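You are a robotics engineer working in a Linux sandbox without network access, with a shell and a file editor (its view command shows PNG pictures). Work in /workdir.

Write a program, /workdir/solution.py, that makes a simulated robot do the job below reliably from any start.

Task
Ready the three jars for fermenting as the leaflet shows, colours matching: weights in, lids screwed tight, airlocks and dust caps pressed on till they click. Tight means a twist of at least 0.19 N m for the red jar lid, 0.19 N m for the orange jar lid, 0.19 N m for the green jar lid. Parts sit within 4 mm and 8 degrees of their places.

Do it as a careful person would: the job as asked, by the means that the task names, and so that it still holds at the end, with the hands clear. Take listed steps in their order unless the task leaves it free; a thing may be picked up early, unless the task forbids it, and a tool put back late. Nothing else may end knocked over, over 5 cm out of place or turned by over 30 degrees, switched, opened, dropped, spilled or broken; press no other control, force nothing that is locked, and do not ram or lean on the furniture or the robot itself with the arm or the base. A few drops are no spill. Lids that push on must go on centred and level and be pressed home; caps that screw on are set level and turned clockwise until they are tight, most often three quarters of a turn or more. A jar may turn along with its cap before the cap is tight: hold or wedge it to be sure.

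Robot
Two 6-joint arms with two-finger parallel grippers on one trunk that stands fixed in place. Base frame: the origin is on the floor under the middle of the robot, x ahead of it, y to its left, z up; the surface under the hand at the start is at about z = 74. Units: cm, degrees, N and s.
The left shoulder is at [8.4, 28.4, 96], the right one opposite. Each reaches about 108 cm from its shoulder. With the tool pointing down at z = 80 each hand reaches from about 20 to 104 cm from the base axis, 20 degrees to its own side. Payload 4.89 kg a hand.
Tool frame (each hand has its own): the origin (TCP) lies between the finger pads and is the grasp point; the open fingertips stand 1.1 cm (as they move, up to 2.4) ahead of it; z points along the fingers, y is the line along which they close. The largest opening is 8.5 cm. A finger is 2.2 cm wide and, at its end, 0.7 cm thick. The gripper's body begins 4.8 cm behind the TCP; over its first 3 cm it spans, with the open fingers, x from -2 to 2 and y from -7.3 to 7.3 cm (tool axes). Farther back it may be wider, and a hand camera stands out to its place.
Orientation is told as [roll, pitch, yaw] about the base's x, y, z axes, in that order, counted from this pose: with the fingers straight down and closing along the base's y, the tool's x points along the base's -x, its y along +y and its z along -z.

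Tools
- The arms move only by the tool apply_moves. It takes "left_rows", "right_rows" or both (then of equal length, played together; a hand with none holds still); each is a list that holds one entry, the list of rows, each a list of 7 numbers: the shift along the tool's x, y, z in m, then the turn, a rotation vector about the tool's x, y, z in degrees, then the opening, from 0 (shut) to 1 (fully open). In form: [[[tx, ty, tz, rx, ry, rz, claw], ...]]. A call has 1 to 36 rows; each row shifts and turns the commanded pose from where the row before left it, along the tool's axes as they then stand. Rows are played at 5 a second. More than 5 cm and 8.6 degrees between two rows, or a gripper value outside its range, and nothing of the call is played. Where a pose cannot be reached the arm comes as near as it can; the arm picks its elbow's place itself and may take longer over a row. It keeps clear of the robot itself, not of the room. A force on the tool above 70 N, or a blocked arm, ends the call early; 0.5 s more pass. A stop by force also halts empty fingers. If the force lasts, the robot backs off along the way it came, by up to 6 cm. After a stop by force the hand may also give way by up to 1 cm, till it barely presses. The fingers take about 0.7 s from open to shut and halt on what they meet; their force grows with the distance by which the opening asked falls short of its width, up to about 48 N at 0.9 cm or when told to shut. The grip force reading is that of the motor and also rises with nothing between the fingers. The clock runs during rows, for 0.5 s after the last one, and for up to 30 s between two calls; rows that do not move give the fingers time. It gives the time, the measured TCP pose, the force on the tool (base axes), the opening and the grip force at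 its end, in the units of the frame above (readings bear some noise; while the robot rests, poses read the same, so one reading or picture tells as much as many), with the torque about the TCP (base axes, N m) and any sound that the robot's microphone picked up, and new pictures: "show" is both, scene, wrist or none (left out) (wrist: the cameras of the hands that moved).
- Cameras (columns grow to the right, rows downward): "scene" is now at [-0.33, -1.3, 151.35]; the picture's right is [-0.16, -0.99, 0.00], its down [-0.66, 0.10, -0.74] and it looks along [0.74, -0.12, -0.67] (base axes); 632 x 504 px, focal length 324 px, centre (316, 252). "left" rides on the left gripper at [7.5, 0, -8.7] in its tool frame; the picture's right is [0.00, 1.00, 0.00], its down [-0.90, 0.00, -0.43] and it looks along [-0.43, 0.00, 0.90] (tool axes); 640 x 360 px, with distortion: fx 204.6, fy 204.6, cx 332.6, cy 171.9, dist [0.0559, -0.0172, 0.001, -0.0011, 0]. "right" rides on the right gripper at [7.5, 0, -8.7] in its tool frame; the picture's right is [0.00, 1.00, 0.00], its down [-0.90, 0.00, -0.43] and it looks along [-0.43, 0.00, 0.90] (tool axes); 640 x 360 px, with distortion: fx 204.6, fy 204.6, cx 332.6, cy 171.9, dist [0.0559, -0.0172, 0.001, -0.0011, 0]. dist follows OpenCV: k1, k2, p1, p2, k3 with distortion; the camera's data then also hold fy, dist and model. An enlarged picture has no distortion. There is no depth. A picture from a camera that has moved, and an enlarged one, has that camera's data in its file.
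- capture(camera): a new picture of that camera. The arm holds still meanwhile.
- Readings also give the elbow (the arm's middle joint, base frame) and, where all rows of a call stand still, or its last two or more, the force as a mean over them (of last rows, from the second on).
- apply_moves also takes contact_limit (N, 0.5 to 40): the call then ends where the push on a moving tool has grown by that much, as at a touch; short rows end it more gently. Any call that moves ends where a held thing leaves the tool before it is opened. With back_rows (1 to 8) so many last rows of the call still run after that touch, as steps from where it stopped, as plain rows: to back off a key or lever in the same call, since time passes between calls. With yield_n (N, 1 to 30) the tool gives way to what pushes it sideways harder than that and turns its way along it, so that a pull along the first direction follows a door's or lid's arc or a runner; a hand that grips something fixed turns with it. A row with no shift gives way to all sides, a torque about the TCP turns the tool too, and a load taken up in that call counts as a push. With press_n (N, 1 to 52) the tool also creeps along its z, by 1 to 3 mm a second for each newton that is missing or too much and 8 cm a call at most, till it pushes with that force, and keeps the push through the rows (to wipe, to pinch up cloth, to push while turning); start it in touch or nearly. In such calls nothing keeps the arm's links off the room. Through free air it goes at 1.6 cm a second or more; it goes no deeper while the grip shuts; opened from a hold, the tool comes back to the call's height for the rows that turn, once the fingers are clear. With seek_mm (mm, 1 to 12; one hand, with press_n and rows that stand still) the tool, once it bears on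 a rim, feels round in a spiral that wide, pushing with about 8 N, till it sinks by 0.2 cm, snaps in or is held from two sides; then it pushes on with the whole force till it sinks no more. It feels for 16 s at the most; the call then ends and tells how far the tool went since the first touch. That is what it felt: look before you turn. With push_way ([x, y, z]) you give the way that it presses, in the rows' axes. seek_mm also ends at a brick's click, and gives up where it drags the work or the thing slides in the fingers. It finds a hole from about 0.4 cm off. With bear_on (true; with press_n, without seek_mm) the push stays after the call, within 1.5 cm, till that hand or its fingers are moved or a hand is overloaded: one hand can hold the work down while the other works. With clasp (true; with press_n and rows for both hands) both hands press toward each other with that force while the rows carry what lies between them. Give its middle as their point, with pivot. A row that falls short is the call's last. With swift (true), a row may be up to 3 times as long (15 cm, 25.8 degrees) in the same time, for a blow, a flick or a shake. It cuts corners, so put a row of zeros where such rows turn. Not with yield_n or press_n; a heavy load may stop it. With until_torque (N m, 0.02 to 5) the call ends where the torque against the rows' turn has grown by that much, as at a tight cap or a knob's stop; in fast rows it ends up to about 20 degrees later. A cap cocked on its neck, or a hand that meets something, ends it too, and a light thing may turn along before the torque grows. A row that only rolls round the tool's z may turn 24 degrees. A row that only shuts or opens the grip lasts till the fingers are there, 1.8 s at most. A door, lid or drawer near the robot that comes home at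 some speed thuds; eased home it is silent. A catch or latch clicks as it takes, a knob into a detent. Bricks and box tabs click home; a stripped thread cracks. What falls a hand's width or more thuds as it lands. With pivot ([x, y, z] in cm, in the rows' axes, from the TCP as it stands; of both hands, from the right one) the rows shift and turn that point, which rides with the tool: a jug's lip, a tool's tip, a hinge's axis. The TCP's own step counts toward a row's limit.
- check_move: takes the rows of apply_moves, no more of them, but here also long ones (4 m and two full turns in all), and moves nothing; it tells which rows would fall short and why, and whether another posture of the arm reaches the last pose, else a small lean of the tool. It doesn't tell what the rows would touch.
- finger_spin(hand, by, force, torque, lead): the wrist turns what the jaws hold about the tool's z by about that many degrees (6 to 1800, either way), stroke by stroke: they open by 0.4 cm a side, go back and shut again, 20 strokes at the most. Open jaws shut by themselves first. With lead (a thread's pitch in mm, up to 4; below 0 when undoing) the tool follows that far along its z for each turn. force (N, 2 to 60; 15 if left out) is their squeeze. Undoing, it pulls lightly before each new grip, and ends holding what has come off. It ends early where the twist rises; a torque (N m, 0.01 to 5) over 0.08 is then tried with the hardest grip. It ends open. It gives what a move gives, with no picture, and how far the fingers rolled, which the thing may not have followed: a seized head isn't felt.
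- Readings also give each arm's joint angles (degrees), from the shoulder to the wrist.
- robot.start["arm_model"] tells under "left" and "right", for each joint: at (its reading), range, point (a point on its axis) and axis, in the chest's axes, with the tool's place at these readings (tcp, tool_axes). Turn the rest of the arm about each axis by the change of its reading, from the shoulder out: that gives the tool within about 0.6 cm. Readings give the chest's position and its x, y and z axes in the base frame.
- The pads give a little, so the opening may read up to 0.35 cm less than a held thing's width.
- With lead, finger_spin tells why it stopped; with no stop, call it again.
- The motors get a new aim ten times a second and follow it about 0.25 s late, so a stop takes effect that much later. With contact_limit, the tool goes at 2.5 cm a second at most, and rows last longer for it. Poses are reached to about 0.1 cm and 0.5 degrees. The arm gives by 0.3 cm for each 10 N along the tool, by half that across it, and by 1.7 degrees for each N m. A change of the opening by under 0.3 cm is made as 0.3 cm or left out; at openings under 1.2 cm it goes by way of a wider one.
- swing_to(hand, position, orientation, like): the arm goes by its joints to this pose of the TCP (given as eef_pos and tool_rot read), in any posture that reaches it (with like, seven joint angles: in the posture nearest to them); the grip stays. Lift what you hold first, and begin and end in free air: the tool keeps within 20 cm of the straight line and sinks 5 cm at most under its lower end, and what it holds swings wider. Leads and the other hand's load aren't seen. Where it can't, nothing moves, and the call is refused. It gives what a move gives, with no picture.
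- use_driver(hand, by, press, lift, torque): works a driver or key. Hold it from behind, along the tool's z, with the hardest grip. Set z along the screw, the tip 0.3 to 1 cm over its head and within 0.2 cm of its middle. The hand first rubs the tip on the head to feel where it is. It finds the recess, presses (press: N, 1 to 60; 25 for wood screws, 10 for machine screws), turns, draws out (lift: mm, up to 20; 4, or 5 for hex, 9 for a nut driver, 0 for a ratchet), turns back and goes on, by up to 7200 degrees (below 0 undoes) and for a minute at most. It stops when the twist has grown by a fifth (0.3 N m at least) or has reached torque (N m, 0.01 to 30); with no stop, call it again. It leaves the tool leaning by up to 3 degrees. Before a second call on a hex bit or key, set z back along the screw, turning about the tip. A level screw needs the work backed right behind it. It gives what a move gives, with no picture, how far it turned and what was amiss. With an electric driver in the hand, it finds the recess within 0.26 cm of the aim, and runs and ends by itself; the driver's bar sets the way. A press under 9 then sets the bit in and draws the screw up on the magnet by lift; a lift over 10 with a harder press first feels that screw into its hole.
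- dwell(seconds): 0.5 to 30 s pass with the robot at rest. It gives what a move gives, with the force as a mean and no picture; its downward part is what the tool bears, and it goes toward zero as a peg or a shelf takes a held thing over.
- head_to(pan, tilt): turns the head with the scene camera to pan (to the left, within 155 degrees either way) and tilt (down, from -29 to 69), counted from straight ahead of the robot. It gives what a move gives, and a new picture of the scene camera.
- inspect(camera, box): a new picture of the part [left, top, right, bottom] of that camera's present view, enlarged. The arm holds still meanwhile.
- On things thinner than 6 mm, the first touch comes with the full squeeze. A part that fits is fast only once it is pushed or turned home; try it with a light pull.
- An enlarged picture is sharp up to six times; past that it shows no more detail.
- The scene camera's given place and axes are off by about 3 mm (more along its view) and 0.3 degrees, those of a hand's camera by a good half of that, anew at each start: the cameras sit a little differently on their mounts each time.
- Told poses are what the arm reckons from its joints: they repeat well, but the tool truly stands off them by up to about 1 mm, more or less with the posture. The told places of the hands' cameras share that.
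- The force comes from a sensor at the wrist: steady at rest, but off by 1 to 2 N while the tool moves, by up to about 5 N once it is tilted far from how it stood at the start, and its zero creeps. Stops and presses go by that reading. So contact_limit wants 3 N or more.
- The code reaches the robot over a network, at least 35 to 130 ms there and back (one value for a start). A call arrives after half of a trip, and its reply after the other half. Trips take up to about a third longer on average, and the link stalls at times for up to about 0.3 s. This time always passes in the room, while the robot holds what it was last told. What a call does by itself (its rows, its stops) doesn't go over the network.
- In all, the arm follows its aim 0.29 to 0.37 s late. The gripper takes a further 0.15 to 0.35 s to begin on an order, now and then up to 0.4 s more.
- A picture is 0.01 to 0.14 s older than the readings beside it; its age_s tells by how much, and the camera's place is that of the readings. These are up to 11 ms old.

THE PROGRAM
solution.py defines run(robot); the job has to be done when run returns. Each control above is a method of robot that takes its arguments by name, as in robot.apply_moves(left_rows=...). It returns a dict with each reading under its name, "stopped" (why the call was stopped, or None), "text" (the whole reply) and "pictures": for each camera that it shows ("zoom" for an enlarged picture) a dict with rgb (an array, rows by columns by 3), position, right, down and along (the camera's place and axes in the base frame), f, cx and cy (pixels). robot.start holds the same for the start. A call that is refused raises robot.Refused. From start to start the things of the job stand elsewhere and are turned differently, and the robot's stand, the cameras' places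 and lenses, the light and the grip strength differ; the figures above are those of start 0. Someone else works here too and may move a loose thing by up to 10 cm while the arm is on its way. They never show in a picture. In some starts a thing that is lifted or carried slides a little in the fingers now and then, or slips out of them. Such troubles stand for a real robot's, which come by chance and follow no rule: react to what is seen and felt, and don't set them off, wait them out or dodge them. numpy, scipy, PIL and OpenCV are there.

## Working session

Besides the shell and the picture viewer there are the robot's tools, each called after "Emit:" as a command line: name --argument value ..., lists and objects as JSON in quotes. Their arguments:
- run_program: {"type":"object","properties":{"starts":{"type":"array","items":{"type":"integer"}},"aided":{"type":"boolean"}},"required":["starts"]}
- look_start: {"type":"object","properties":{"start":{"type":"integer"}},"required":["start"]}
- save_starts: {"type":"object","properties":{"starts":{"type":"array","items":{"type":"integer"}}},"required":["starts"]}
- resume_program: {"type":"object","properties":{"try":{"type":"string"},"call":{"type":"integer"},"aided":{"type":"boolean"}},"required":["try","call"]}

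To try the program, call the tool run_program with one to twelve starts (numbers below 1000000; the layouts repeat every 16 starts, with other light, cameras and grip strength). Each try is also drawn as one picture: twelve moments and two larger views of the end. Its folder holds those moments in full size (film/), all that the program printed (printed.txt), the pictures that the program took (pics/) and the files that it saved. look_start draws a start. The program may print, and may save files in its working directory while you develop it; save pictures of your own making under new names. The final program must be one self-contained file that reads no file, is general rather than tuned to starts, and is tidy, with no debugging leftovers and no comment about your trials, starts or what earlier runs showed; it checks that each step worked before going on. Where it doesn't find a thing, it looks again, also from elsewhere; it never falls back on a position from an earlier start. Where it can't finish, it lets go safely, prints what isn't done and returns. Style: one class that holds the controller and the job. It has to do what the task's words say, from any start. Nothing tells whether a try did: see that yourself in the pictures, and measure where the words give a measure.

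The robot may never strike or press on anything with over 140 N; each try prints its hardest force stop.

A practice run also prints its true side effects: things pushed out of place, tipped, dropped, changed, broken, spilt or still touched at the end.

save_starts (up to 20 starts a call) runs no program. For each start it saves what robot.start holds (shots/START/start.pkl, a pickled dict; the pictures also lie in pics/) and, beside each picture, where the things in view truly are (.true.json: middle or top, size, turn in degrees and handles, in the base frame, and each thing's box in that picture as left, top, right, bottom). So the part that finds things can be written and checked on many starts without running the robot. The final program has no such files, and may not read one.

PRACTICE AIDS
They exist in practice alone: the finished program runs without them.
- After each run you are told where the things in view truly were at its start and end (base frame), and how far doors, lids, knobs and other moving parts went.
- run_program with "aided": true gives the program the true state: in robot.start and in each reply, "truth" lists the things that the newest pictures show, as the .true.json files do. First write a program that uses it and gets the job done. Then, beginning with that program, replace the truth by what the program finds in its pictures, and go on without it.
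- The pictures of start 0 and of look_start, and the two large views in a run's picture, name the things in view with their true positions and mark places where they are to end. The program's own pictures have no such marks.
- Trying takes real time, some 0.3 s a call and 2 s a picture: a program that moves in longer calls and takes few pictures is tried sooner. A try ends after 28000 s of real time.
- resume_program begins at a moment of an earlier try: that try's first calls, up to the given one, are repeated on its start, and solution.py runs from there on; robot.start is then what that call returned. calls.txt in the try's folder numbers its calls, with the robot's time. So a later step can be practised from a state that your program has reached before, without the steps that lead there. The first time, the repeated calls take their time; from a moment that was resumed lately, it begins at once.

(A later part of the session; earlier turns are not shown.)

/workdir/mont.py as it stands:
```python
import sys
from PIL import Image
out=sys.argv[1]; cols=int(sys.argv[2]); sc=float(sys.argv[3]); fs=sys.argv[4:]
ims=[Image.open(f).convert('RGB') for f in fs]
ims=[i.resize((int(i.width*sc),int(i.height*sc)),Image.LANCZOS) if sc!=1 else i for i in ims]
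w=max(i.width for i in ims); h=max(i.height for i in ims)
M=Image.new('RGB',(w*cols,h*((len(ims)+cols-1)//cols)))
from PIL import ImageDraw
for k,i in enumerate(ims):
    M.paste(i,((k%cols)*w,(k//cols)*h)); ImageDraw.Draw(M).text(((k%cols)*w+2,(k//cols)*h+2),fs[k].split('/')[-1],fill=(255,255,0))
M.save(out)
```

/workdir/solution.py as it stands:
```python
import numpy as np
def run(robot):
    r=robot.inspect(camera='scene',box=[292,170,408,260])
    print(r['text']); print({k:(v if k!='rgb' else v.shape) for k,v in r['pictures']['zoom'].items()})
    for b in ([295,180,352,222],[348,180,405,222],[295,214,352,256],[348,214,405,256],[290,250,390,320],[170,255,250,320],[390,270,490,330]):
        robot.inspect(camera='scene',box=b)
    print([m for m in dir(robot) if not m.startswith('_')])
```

View /workdir/v/a.png

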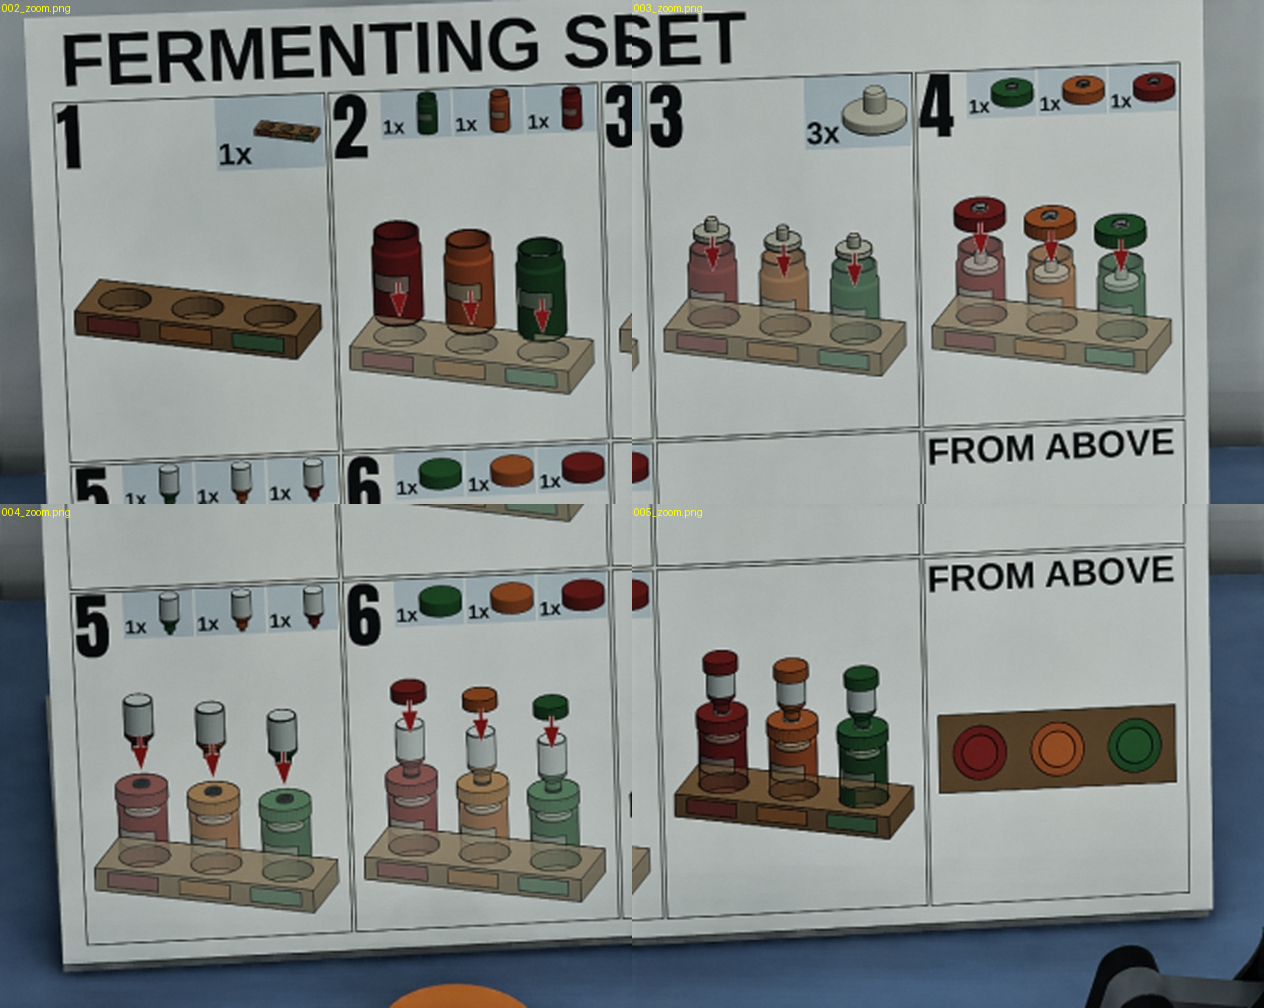

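View /workdir/v/b.png

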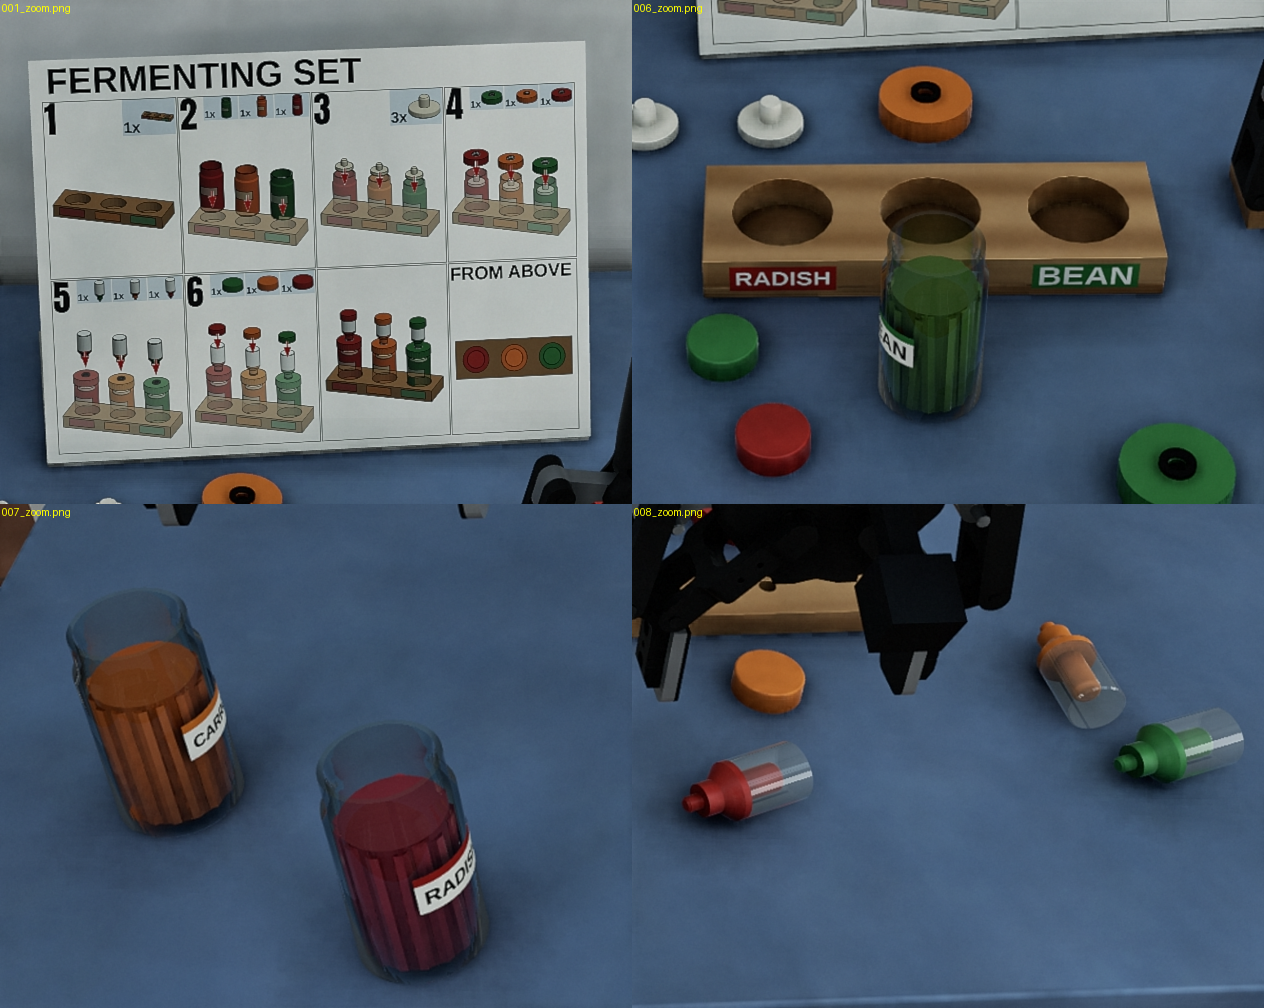

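```bash
cd /workdir
python3 -c "
from PIL import Image
import json,numpy as np
for k in range(2):
    M=Image.new('RGB',(1500,1200))
    for i in range(6):
        s=4+k*6+i
        im=Image.open(f'shots/{s}/pics/000_scene.png').crop((100,130,530,360)).resize((750,400),Image.LANCZOS); M.paste(im,((i%2)*750,(i//2)*400))
    M.save(f'v/m{k}.png')
import collections
A=collections.defaultdict(list)
for s in range(16):
    t={}
    for c in ('scene','left','right'):
        for x in json.load(open(f'shots/{s}/pics/000_{c}.true.json'))['things']: t[(x['name'],tuple(x['centre']))]=x
    print(s,len(t),[(x['centre'],x['yaw']) for x in t.values() if x['name']=='jar holder'])
    for x in t.values(): A[x['name'].split()[-1]].append(x['centre']+x['size']+[x['tilt']])
for k,v in A.items(): print(k,np.min(v,0),np.max(v,0))
"
```

```text
0 16 [([80.0, -9.7, 75.4], 6.0)]
1 16 [([86.8, -10.7, 75.4], -92.0)]
2 16 [([86.0, -11.0, 75.4], -88.0)]
3 16 [([86.7, -19.6, 75.4], -85.0)]
4 16 [([87.8, -12.9, 75.4], 102.0)]
5 16 [([86.3, -16.3, 75.4], -89.0)]
6 16 [([91.6, -5.1, 75.4], -92.0)]
7 16 [([90.2, -7.0, 75.4], 89.0)]
8 16 [([86.9, -3.3, 75.4], -88.0)]
9 16 [([83.2, -23.9, 75.4], -86.0)]
10 16 [([85.6, -4.4, 75.4], -89.0)]
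11 16 [([89.7, -0.7, 75.4], -129.0)]
12 16 [([87.0, -15.0, 75.4], -90.0)]
13 16 [([87.0, -15.0, 75.4], -90.0)]
14 16 [([88.6, -24.0, 75.4], -89.0)]
15 16 [([87.0, 5.0, 75.4], -90.0)]
holder [ 80.  -24.   75.4  26.    8.4   2.8   0. ] [91.6  5.  75.4 26.   8.4  2.8  0. ]
jar [ 66.7 -20.7  79.2   5.5   5.5  10.5   0. ] [105.6  44.3  79.2   5.5   5.5  10.5   0. ]
weight [ 63.8 -35.4  75.1   4.1   4.1   2.2   0. ] [100.   43.2  75.1   4.1   4.1   2.2   0. ]
lid [ 66.3 -73.7  74.9   5.8   5.8   1.9   0. ] [103.4   2.6  74.9   5.8   5.8   1.9   0. ]
airlock [ 67.7 -64.8  75.6   3.2   3.2   6.9   0. ] [105.8  -4.9  78.1   3.2   3.2   6.9  90. ]
cap [ 65.6 -40.9  74.7   3.9   3.9   1.4   0. ] [101.2  21.3  74.7   3.9   3.9   1.4   0. ]
```

View /workdir/v/m0.png

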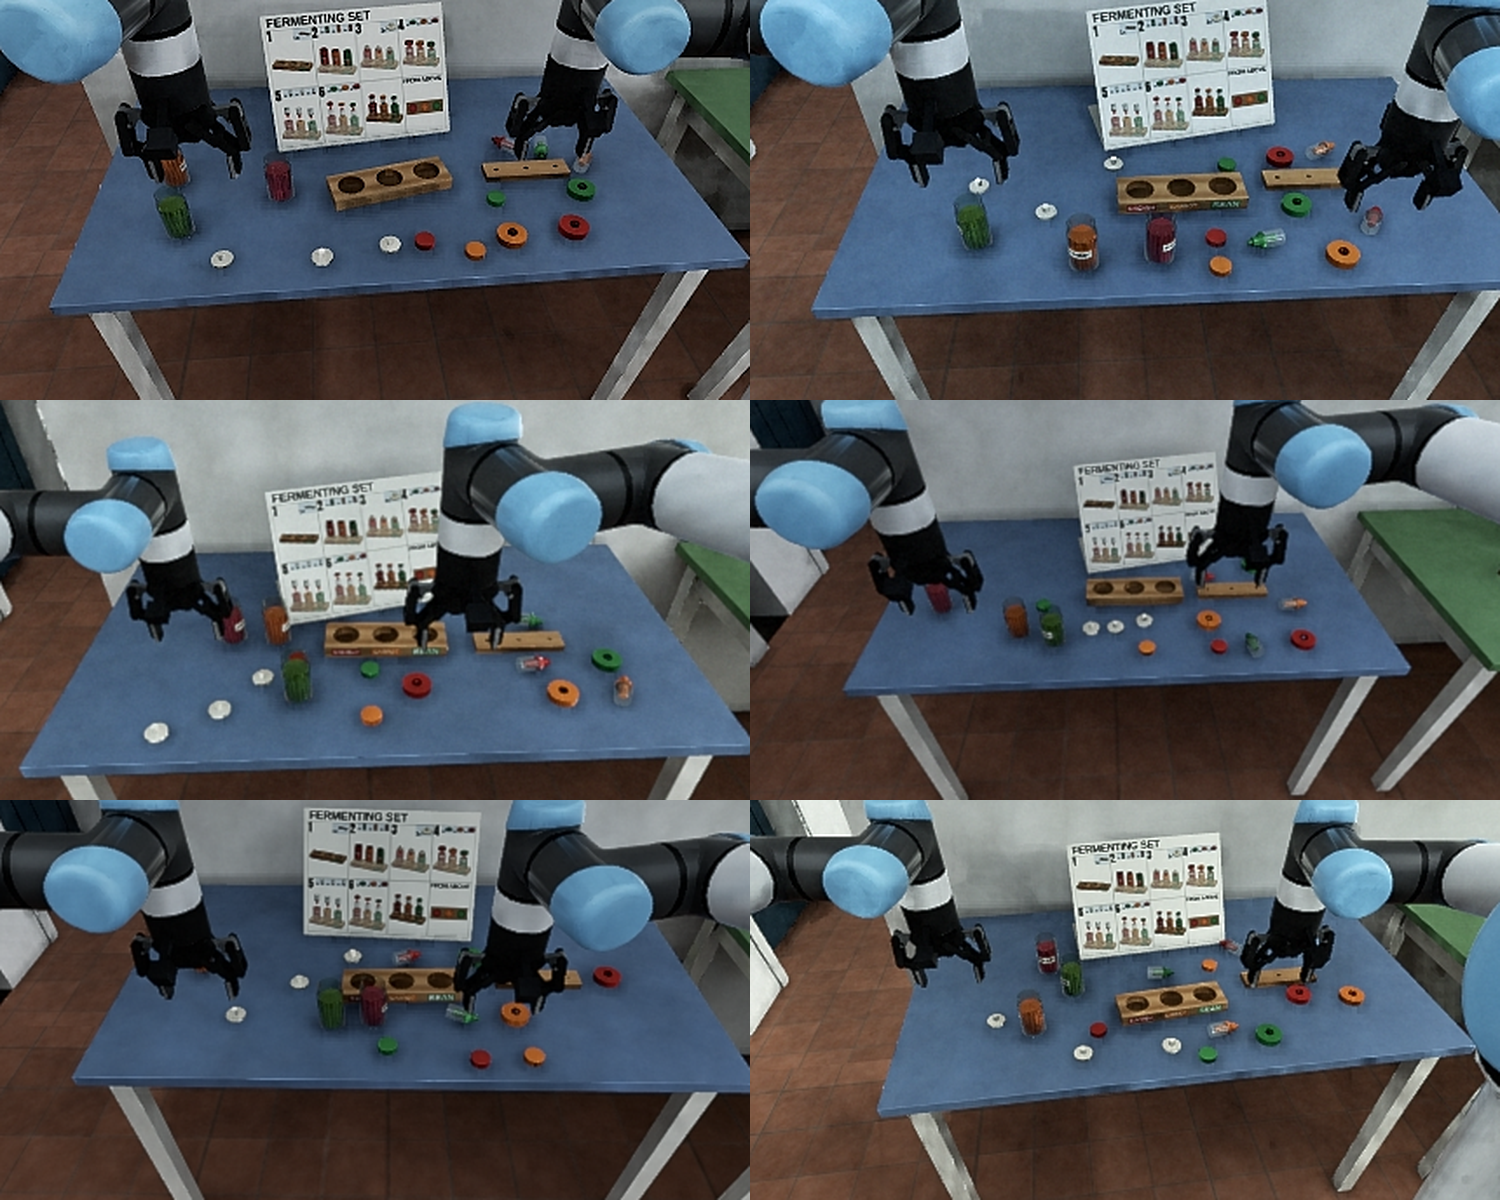

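View /workdir/v/m1.png

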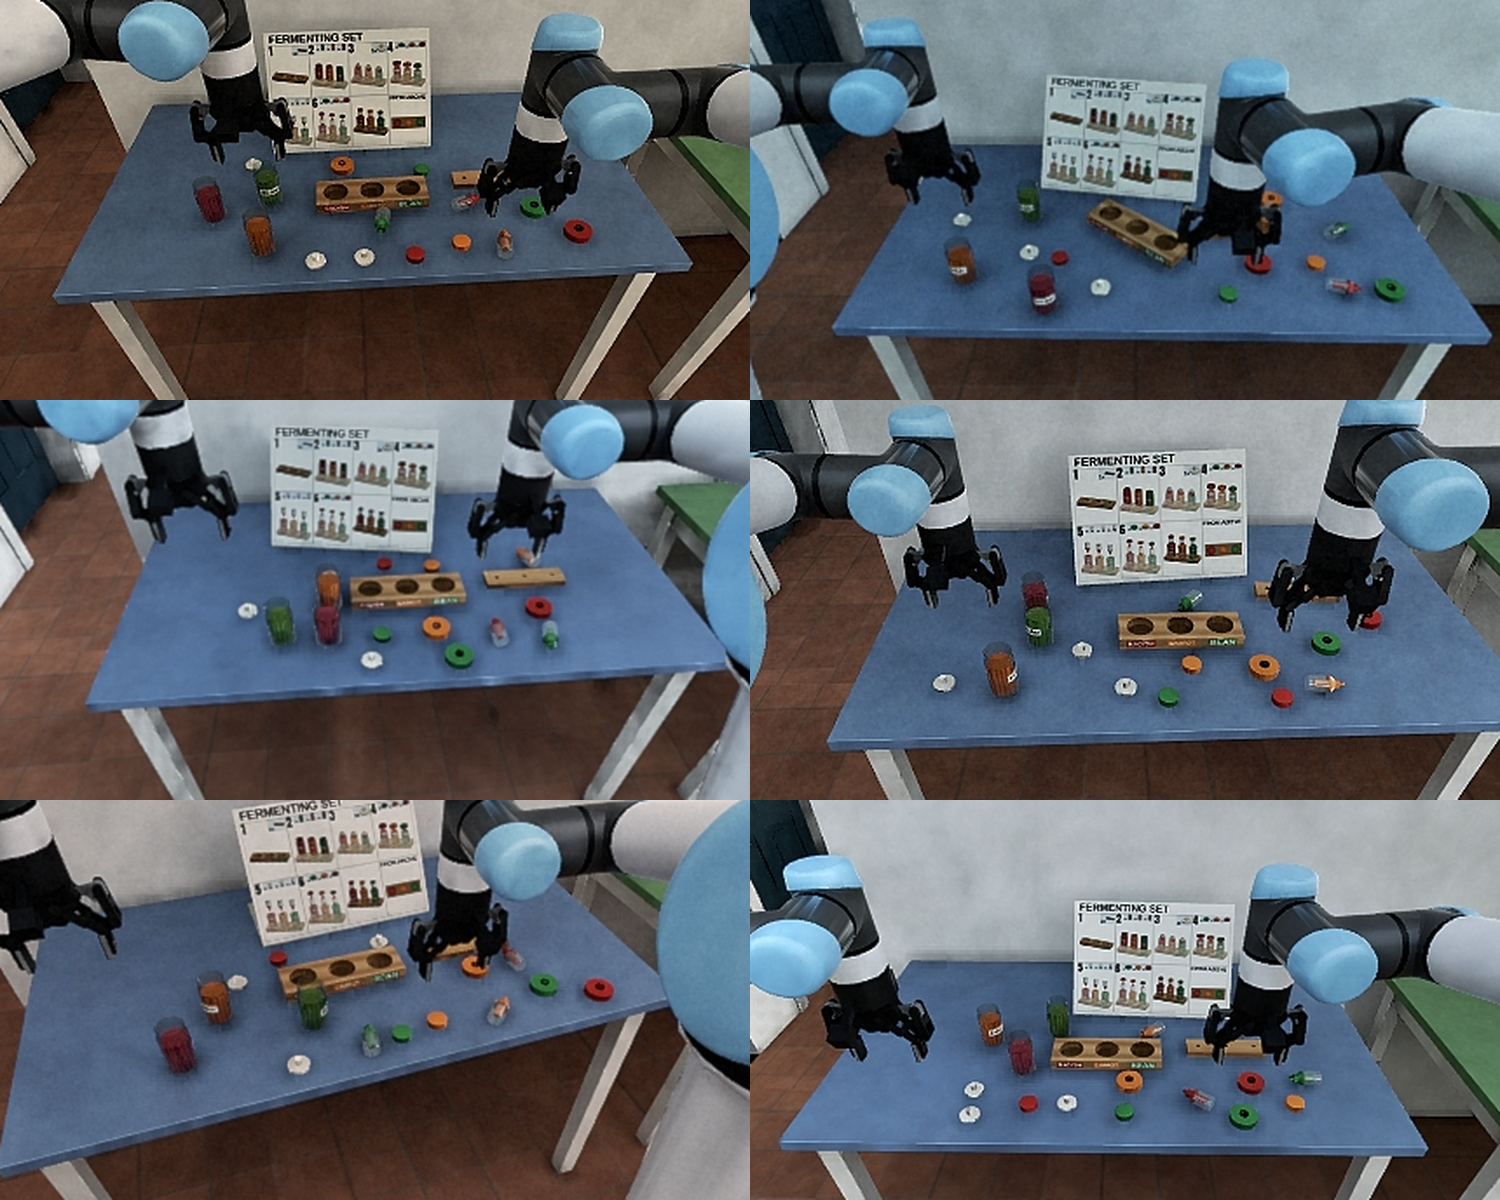

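View /workdir/runs/002_start1/film.png

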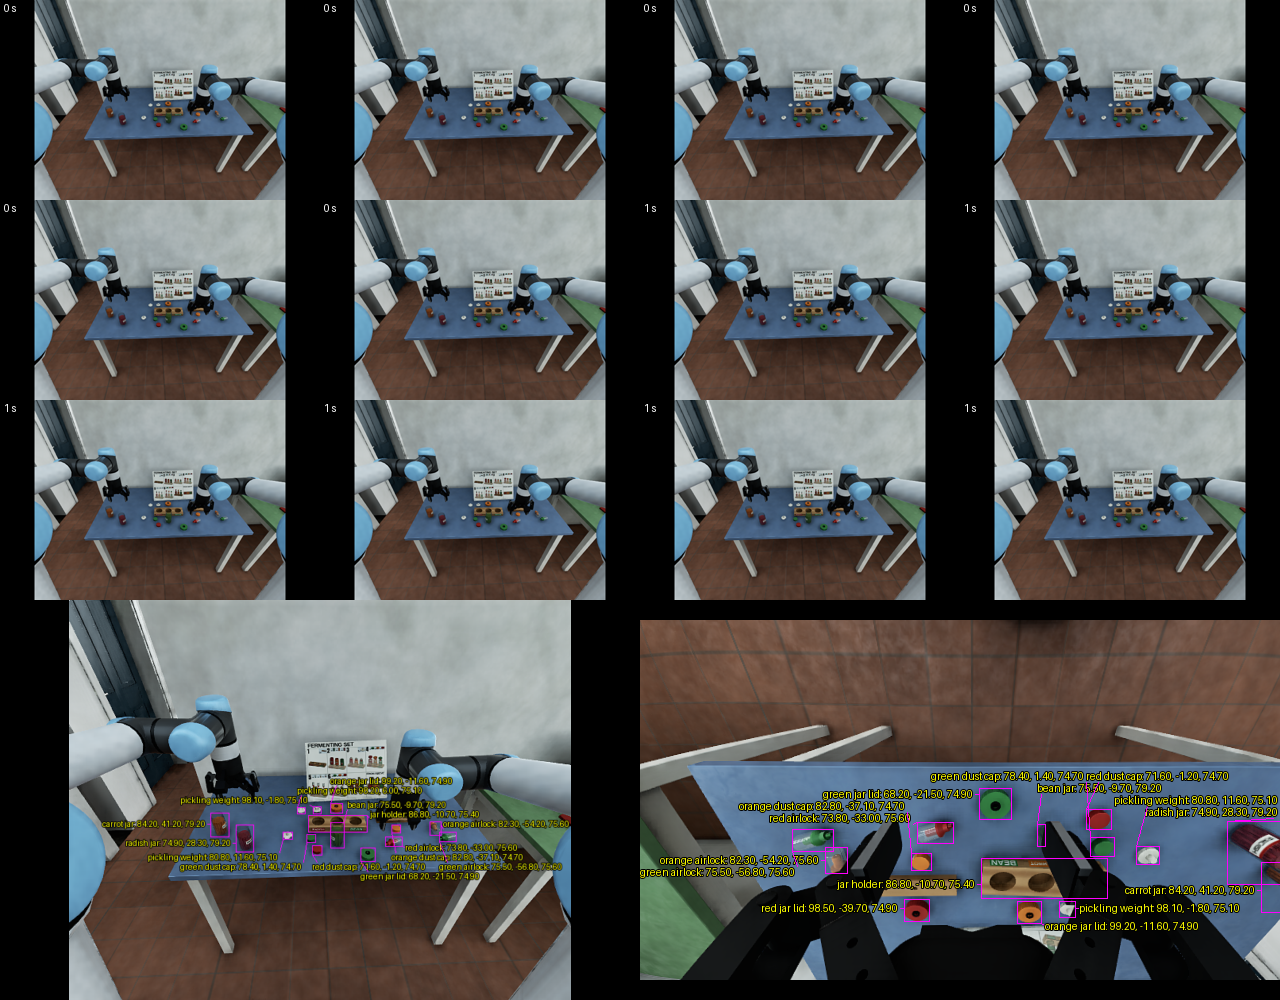

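```bash
cd /workdir
cat > elib.py <<'E'
import numpy as np, cv2, pickle
from scipy.spatial.transform import Rotation as Rot
np.set_printoptions(precision=2,suppress=True,linewidth=160)
DOWN=np.diag([-1.,1.,-1.])
def rz(a): return Rot.from_euler('z',a,degrees=True).as_matrix()
def ry(a): return Rot.from_euler('y',a,degrees=True).as_matrix()
def rx(a): return Rot.from_euler('x',a,degrees=True).as_matrix()
def tool(yaw,tilt=0): return rz(yaw)@ry(-tilt)@DOWN
def ik(hand,p,R):
    s=1 if hand=='right' else -1
    W=p-24.21*R[:,2]-np.array([6,-42*s,96.02])
    d=np.hypot(W[0],W[1]); h=np.arctan2(W[1],W[0])-np.arcsin(13.4*s/d)
    f=np.array([np.cos(h),np.sin(h),0]); n=np.array([-np.sin(h),np.cos(h),0])
    a=np.cross(R[:,2],n); a/=np.linalg.norm(a)
    P=W-10*a; r,z=P@f,P[2]; L=np.hypot(r,z)
    c=(L*L-42.5**2-39.2**2)/(2*42.5*39.2)
    q4=np.arccos(np.clip(c,-1,1)); q2=np.arctan2(r,z)-np.arctan2(39.2*np.sin(q4),42.5+39.2*np.cos(q4))
    q5=q2+q4+np.arctan2(a[2],a@f); q6=np.arccos(s*R[:,2]@n)
    q7=s*np.arctan2(R[:,1]@a,-R[:,0]@a)
    return np.degrees([s*h,q2,0,q4,q5,q6,q7]),81.7-L
class B:
    def __init__(s,robot):
        s.r=robot; s.st=robot.start; s.claw={h:min(1,s.st[h+'_width']/8.5) for h in('left','right')}
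        s.truth={}; s.upd(robot.start)
    def upd(s,r):
        if 'left_eef_pos' in r: s.st=r
        t=r.get('truth')
        if t:
            s.last=t['things'] if isinstance(t,dict) else t
            for x in s.last: s.truth[x['name']]=x
        return r
    def pose(s,h):
        return np.array(s.st[h+'_eef_pos']),Rot.from_euler('xyz',s.st[h+'_tool_rot'],degrees=True).as_matrix()@DOWN
    def rows(s,h,p,R,step=4,turn=8,claw=None):
        p0,R0=s.pose(h); p=np.array(p,float)
        if R is None: R=R0
        rv=Rot.from_matrix(R0.T@R).as_rotvec(degrees=True)
        n=int(max(1,np.ceil(np.linalg.norm(p-p0)/step),np.ceil(np.linalg.norm(rv)/turn)))
        if claw is not None: s.claw[h]=claw/8.5
        out=[]
        for i in range(n):
            Ri=R0@Rot.from_rotvec(rv*i/n,degrees=True).as_matrix()
            out.append([*map(float,Ri.T@(p-p0)/n/100),*map(float,rv/n),float(s.claw[h])])
        return out
    def play(s,h,rows,tag='',**k):
        for i in range(0,len(rows),36):
            r=s.upd(s.r.apply_moves(**{h+'_rows':[rows[i:i+36]]},**k))
            if r['stopped']: break
        s.show(h,tag); return r
    def show(s,h,tag=''):
        r=s.st
        extra=[l for l in r['text'].split('\n') if not l.startswith(('left_','right_','chest','head pan','time_s'))]
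        print(tag,'t',r['time_s'],h[0],r[h+'_eef_pos'],r[h+'_tool_rot'],'F',r[h+'_ft_force'],'M',r[h+'_moment'],'w',r[h+'_width'],r[h+'_grip_force'],'|',' / '.join(extra)[:330])
    def go(s,h,p,R=None,step=4,turn=8,claw=None,tag='go',**k):
        return s.play(h,s.rows(h,p,R,step,turn,claw),tag,**k)
    def rel(s,h,d,n=1,tag='rel',**k):
        p,R=s.pose(h)
        return s.play(h,[[*map(float,R.T@np.array(d,float)/100/n),0,0,0,s.claw[h]]]*n,tag,**k)
    def grip(s,h,w,n=1,**k):
        s.claw[h]=w/8.5
        return s.play(h,[[0,0,0,0,0,0,w/8.5]]*n,'grip',**k)
    def zoom(s,cam,P,size):
        if cam=='scene':
            c=s.r.start['pictures']['scene'] if not hasattr(s,'sc') else s.sc
            v=np.array([c['right'],c['down'],c['along']])@(np.array(P)-c['position']); W,H=632,504; f=c['f']; u=np.array([316,252])+f*v[:2]/v[2]
        else:
            p,R=s.pose(cam); v=np.array([[0,1,0],[-.903,0,-.43],[-.43,0,.903]])@(R.T@(np.array(P)-p)-[7.5,0,-8.7]); W,H=640,360; f=204.6; u=np.array([332.6,171.9])+f*v[:2]/v[2]
        hh=min(H/2,f*size/2/v[2]); hw=hh*W/H
        u=np.clip(u,[hw,hh],[W-hw,H-hh])
        return s.upd(s.r.inspect(camera=cam,box=[int(u[0]-hw),int(u[1]-hh),int(u[0]+hw),int(u[1]+hh)]))
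    def tr(s,*names):
        for x in s.last:
            if any(n in x['name'] for n in names): print('   T',{k:v for k,v in x.items() if k not in('box','size')})
E
cat > e1.py <<'E'
def run(robot):
    b=B(robot)
    print(type(robot.start['truth']),str(robot.start['truth'])[:300])
    for h in ('left','right'): print(ik(h,*b.pose(h)),b.st[h+'_joint angles'])
    T=lambda n:np.array(b.truth[n]['centre'])
    b.go('right',T('green jar lid')+[0,0,14],tool(0)); r=b.zoom('right',T('green jar lid'),9); print(r['text'],r.keys()); b.tr('')
    b.go('right',T('red airlock')+[0,0,10],tool(0)); b.zoom('right',T('red airlock'),9)
    b.go('right',T('red airlock')+[6,0,8],tool(0)); b.zoom('right',T('red airlock'),7); robot.capture(camera='right')
    b.go('right',[86,-40,86],tool(0)); b.zoom('right',[87,-40,75],14); robot.capture(camera='right')
    b.go('right',[87,-18,92],tool(20)); b.zoom('right',[86.8,-15,76],14);robot.capture(camera='right')
    print(ik('right',*b.pose('right')),b.st['right_joint angles'])
    b.go('left',T('radish jar')+[0,0,12],tool(0)); b.zoom('left',T('radish jar')+[0,0,2],12); robot.capture(camera='left')
    b.go('left',T('radish jar')+[6,0,12],tool(0)); b.zoom('left',T('radish jar')+[0,0,2],10)
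    b.go('left',[80.8,11.6,92],tool(0));b.go('left',[80.8,11.6,82],tool(0)); b.zoom('left',[80.8,11.6,75],6)
    b.go('left',[70,20,105],tool(0))
    b.go('right',[70,-15,105],tool(60,25));print(ik('right',*b.pose('right')),b.st['right_joint angles'])
    b.go('right',[70,-15,105],tool(0))
    b.go('left',[70,15,105],tool(-90,60));print(ik('left',*b.pose('left')),b.st['left_joint angles'])
    b.zoom('left',[70,-15,112],24)
    b.go('right',[70,-15,105],tool(90)); b.zoom('left',[70,-15,112],24)
    b.grip('right',4); b.zoom('left',[70,-15,112],24); robot.capture(camera='right')
    b.grip('right',0); b.zoom('left',[70,-15,112],24); robot.capture(camera='right')
E
cat elib.py e1.py > solution.py
```

```text
(no output)
```

Emit:
run_program --starts '[1]' --aided true

```text
start 1: the program ran to its end; ended at 31 s after 34 calls; force stops 0; side effects: none; picture: runs/003_start1/film.png
truly, at the start (base frame, cm): jar holder middle [86.8, -10.7, 75.4], turned -92.0 degrees; radish jar middle [74.9, 28.3, 79.2], turned -21.0 degrees; pickling weight middle [80.8, 11.6, 75.1], turned 167.0 degrees; carrot jar middle [84.2, 41.2, 79.2], turned 0.0 degrees; pickling weight middle [98.1, -1.8, 75.1], turned 79.0 degrees; bean jar middle [75.5, -9.7, 79.2], turned -163.0 degrees; pickling weight middle [98.2, 6.0, 75.1], turned -2.0 degrees; red jar lid middle [98.5, -39.7, 74.9], turned -157.0 degrees; red airlock middle [73.8, -33.0, 75.6], turned -70.0 degrees; red dust cap middle [71.6, -1.2, 74.7], turned -143.0 degrees; orange jar lid middle [99.2, -11.6, 74.9], turned -67.0 degrees; orange airlock middle [82.3, -54.2, 75.6], turned -179.0 degrees; orange dust cap middle [82.8, -37.1, 74.7], turned 63.0 degrees; green jar lid middle [68.2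, -21.5, 74.9], turned -41.0 degrees; green airlock middle [75.5, -56.8, 75.6], turned -73.0 degrees; green dust cap middle [78.4, 1.4, 74.7], turned -169.0 degrees
truly, at the end (base frame, cm): jar holder middle [86.8, -10.7, 75.4], turned -92.0 degrees; radish jar middle [74.9, 28.3, 79.2], turned -21.0 degrees; pickling weight middle [80.8, 11.6, 75.1], turned 167.0 degrees; carrot jar middle [84.2, 41.2, 79.2], turned 0.0 degrees; pickling weight middle [98.1, -1.8, 75.1], turned 79.0 degrees; bean jar middle [75.5, -9.7, 79.2], turned -163.0 degrees; pickling weight middle [98.2, 6.0, 75.1], turned -2.0 degrees; red jar lid middle [98.5, -39.7, 74.9], turned -157.0 degrees; red airlock middle [73.8, -33.0, 75.6], turned -70.0 degrees; red dust cap middle [71.6, -1.2, 74.7], turned -143.0 degrees; orange jar lid middle [99.2, -11.6, 74.9], turned -67.0 degrees; orange airlock middle [82.3, -54.2, 75.6], turned -179.0 degrees; orange dust cap middle [82.8, -37.1, 74.7], turned 63.0 degrees; green jar lid middle [68.2, -21.5, 74.9], turned -41.0 degrees; green airlock middle [75.5, -56.8, 75.6], turned -73.0 degrees; green dust cap middle [78.4, 1.4, 74.7], turned -169.0 degrees
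80.0, -160.0]
go t 8.0 r [86.95, -17.96, 91.98] [-0.1, 0.0, 19.9] F [-0.6, 0.0, -0.2] M [0.0, -0.09, 0.0] w 8.52 0.1 | right joints allow a turn about the tool's z of: [180.0, -160.0]
(array([  7.44,  54.17,   0.  ,  42.74,  96.93,  90.1 , -12.46]), np.float64(5.607369876647894)) [7.4, 54.2, 0.0, 42.7, 96.9, 90.2, -12.4]
go t 10.0 l [74.91, 28.27, 91.15] [0.0, 0.1, 0.1] F [1.0, -0.4, -0.5] M [0.06, 0.13, -0.02] w 8.52 0.0 | left joints allow a turn about the tool's z of: [170.0, -170.0]
go t 11.2 l [80.85, 28.25, 91.23] [0.0, 0.1, 0.1] F [1.0, -0.4, -1.2] M [0.04, 0.14, -0.02] w 8.52 0.0 | left joints allow a turn about the tool's z of: [170.0, -170.0]
go t 13.0 l [80.77, 11.57, 92.04] [0.1, 0.0, 0.1] F [1.1, 0.5, 0.5] M [-0.1, 0.17, -0.02] w 8.52 0.1 | left joints allow a turn about the tool's z of: [180.0, -160.0]
go t 14.3 l [80.79, 11.63, 81.94] [0.0, 0.0, -0.4] F [1.1, -0.3, -0.5] M [0.05, 0.15, 0.02] w 8.52 0.0 | left joints allow a turn about the tool's z of: [180.0, -160.0]
go t 16.4 l [69.94, 20.05, 104.9] [-0.2, -0.4, 0.0] F [1.2, -0.3, -0.5] M [0.05, 0.15, -0.02] w 8.52 0.0 | left joints allow a turn about the tool's z of: [180.0, -160.0]
go t 18.3 r [69.94, -15.06, 104.93] [-0.4, -25.4, 60.2] F [-1.6, 0.8, 0.5] M [-0.16, -0.22, -0.05] w 8.52 0.1 | right joints allow a turn about the tool's z of: [220.0, -120.0]
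(array([  4.46,  17.81,   0.  ,  90.52, 123.63,  69.48, -52.86]), np.float64(24.14220962045931)) [4.5, 17.8, 0.0, 90.5, 123.6, 69.5, -52.9]
go t 20.8 r [70.0, -15.03, 105.0] [-0.1, 0.2, 0.0] F [-0.5, 0.3, -0.4] M [-0.04, -0.07, -0.01] w 8.52 0.0 | right joints allow a turn about the tool's z of: [160.0, -180.0]
go t 24.3 l [70.05, 14.95, 105.08] [-0.6, -59.9, -89.3] F [-0.2, -0.6, -0.8] M [-0.1, 0.0, 0.02] w 8.52 0.0 | left joints allow a turn about the tool's z of: [70.0, -270.0]
(array([  -6.58,   23.88,    0.  ,   89.76,  102.48,   30.74, -102.59]), np.float64(23.763059368699864)) [-6.6, 23.8, 0.0, 89.8, 102.4, 30.7, -102.6]
go t 27.5 r [70.0, -15.04, 104.99] [0.1, 0.2, 89.9] F [-0.5, 0.3, 0.0] M [-0.04, -0.06, 0.0] w 8.52 0.2 | right joints allow a turn about the tool's z of: [250.0, -90.0]
grip t 29.1 r [70.0, -15.04, 104.99] [0.1, 0.2, 89.9] F [-0.6, 0.2, -0.1] M [-0.04, -0.08, -0.01] w 4.04 0.0 | right joints allow a turn about the tool's z of: [250.0, -90.0]
grip t 30.6 r [70.0, -15.04, 104.99] [0.1, 0.2, 89.9] F [-0.5, 0.3, 0.3] M [-0.05, -0.08, -0.01] w 0.0 35.0 | right joints allow a turn about the tool's z of: [250.0, -90.0]
```

```bash
cd /workdir; cut -c1-330 runs/003_start1/printed.txt | head -14; ls runs/003_start1/pics/*.png | xargs -n1 basename | tr '\n' ' '; python3 mont.py v/a.png 2 1 $(ls runs/003_start1/pics/*zoom*.png | sed -n 1,8p); python3 mont.py v/b.png 2 1 $(ls runs/003_start1/pics/*.png | tail -6)
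```

```text
<class 'list'> [{'name': 'jar holder', 'centre': [86.8, -10.7, 75.4], 'size': [26.0, 8.4, 2.8], 'yaw': -92.0, 'tilt': 0, 'foot_top_z': [74.0, 76.8]}, {'name': 'radish jar', 'centre': [74.9, 28.3, 79.2], 'size': [5.5, 5.5, 10.5], 'yaw': -21.0, 'tilt': 0, 'foot_top_z': [74.0, 84.5]}, {'name': 'pickling weight', 'cen
(array([ 5.34, 13.09,  0.  , 85.44, 98.53, 90.  ,  5.44]), np.float64(21.63585753960686)) [5.3, 13.1, 0.0, 85.5, 98.5, 90.0, 5.4]
(array([  3.03,   6.48,   0.  , 104.17, 110.66,  90.  ,   3.03]), np.float64(31.429633080150126)) [3.0, 6.5, 0.0, 104.1, 110.6, 90.0, 3.0]
go t 1.7 r [68.19, -21.48, 88.93] [-0.1, 0.2, 0.0] F [-0.4, 0.3, 0.2] M [-0.04, -0.07, 0.01] w 8.52 0.1 | right joints allow a turn about the tool's z of: [160.0, -180.0]
4.61 times; it has an f, cx and cy of its own dict_keys(['stopped', 'text', '4.61 times; it has an f, cx and cy of its own', 'truth', 'pictures'])
   T {'name': 'jar holder', 'centre': [86.8, -10.7, 75.4], 'yaw': -92.0, 'tilt': 0, 'foot_top_z': [74.0, 76.8]}
   T {'name': 'radish jar', 'centre': [74.9, 28.3, 79.2], 'yaw': -21.0, 'tilt': 0, 'foot_top_z': [74.0, 84.5]}
   T {'name': 'pickling weight', 'centre': [80.8, 11.6, 75.1], 'yaw': 167.0, 'tilt': 0, 'foot_top_z': [74.0, 76.2]}
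   T {'name': 'carrot jar', 'centre': [84.2, 41.2, 79.2], 'yaw': 0.0, 'tilt': 0, 'foot_top_z': [74.0, 84.5]}
   T {'name': 'pickling weight', 'centre': [98.1, -1.8, 75.1], 'yaw': 79.0, 'tilt': 0, 'foot_top_z': [74.0, 76.2]}
   T {'name': 'bean jar', 'centre': [75.5, -9.7, 79.2], 'yaw': -163.0, 'tilt': 0, 'foot_top_z': [74.0, 84.5]}
   T {'name': 'pickling weight', 'centre': [98.2, 6.0, 75.1], 'yaw': -2.0, 'tilt': 0, 'foot_top_z': [74.0, 76.2]}
   T {'name': 'red jar lid', 'centre': [98.5, -39.7, 74.9], 'yaw': -157.0, 'tilt': 0, 'foot_top_z': [74.0, 75.9]}
   T {'name': 'red airlock', 'centre': [73.8, -33.0, 75.6], 'yaw': -70.0, 'tilt': 90, 'foot_top_z': [74.0, 77.2]}
000_left.png 000_right.png 000_scene.png 002_zoom.png 004_zoom.png 006_zoom.png 007_right.png 010_zoom.png 011_right.png 013_zoom.png 014_right.png 016_zoom.png 017_left.png 020_zoom.png 023_zoom.png 030_zoom.png 032_zoom.png 034_zoom.png 035_right.png 038_zoom.png 039_right.png 
```

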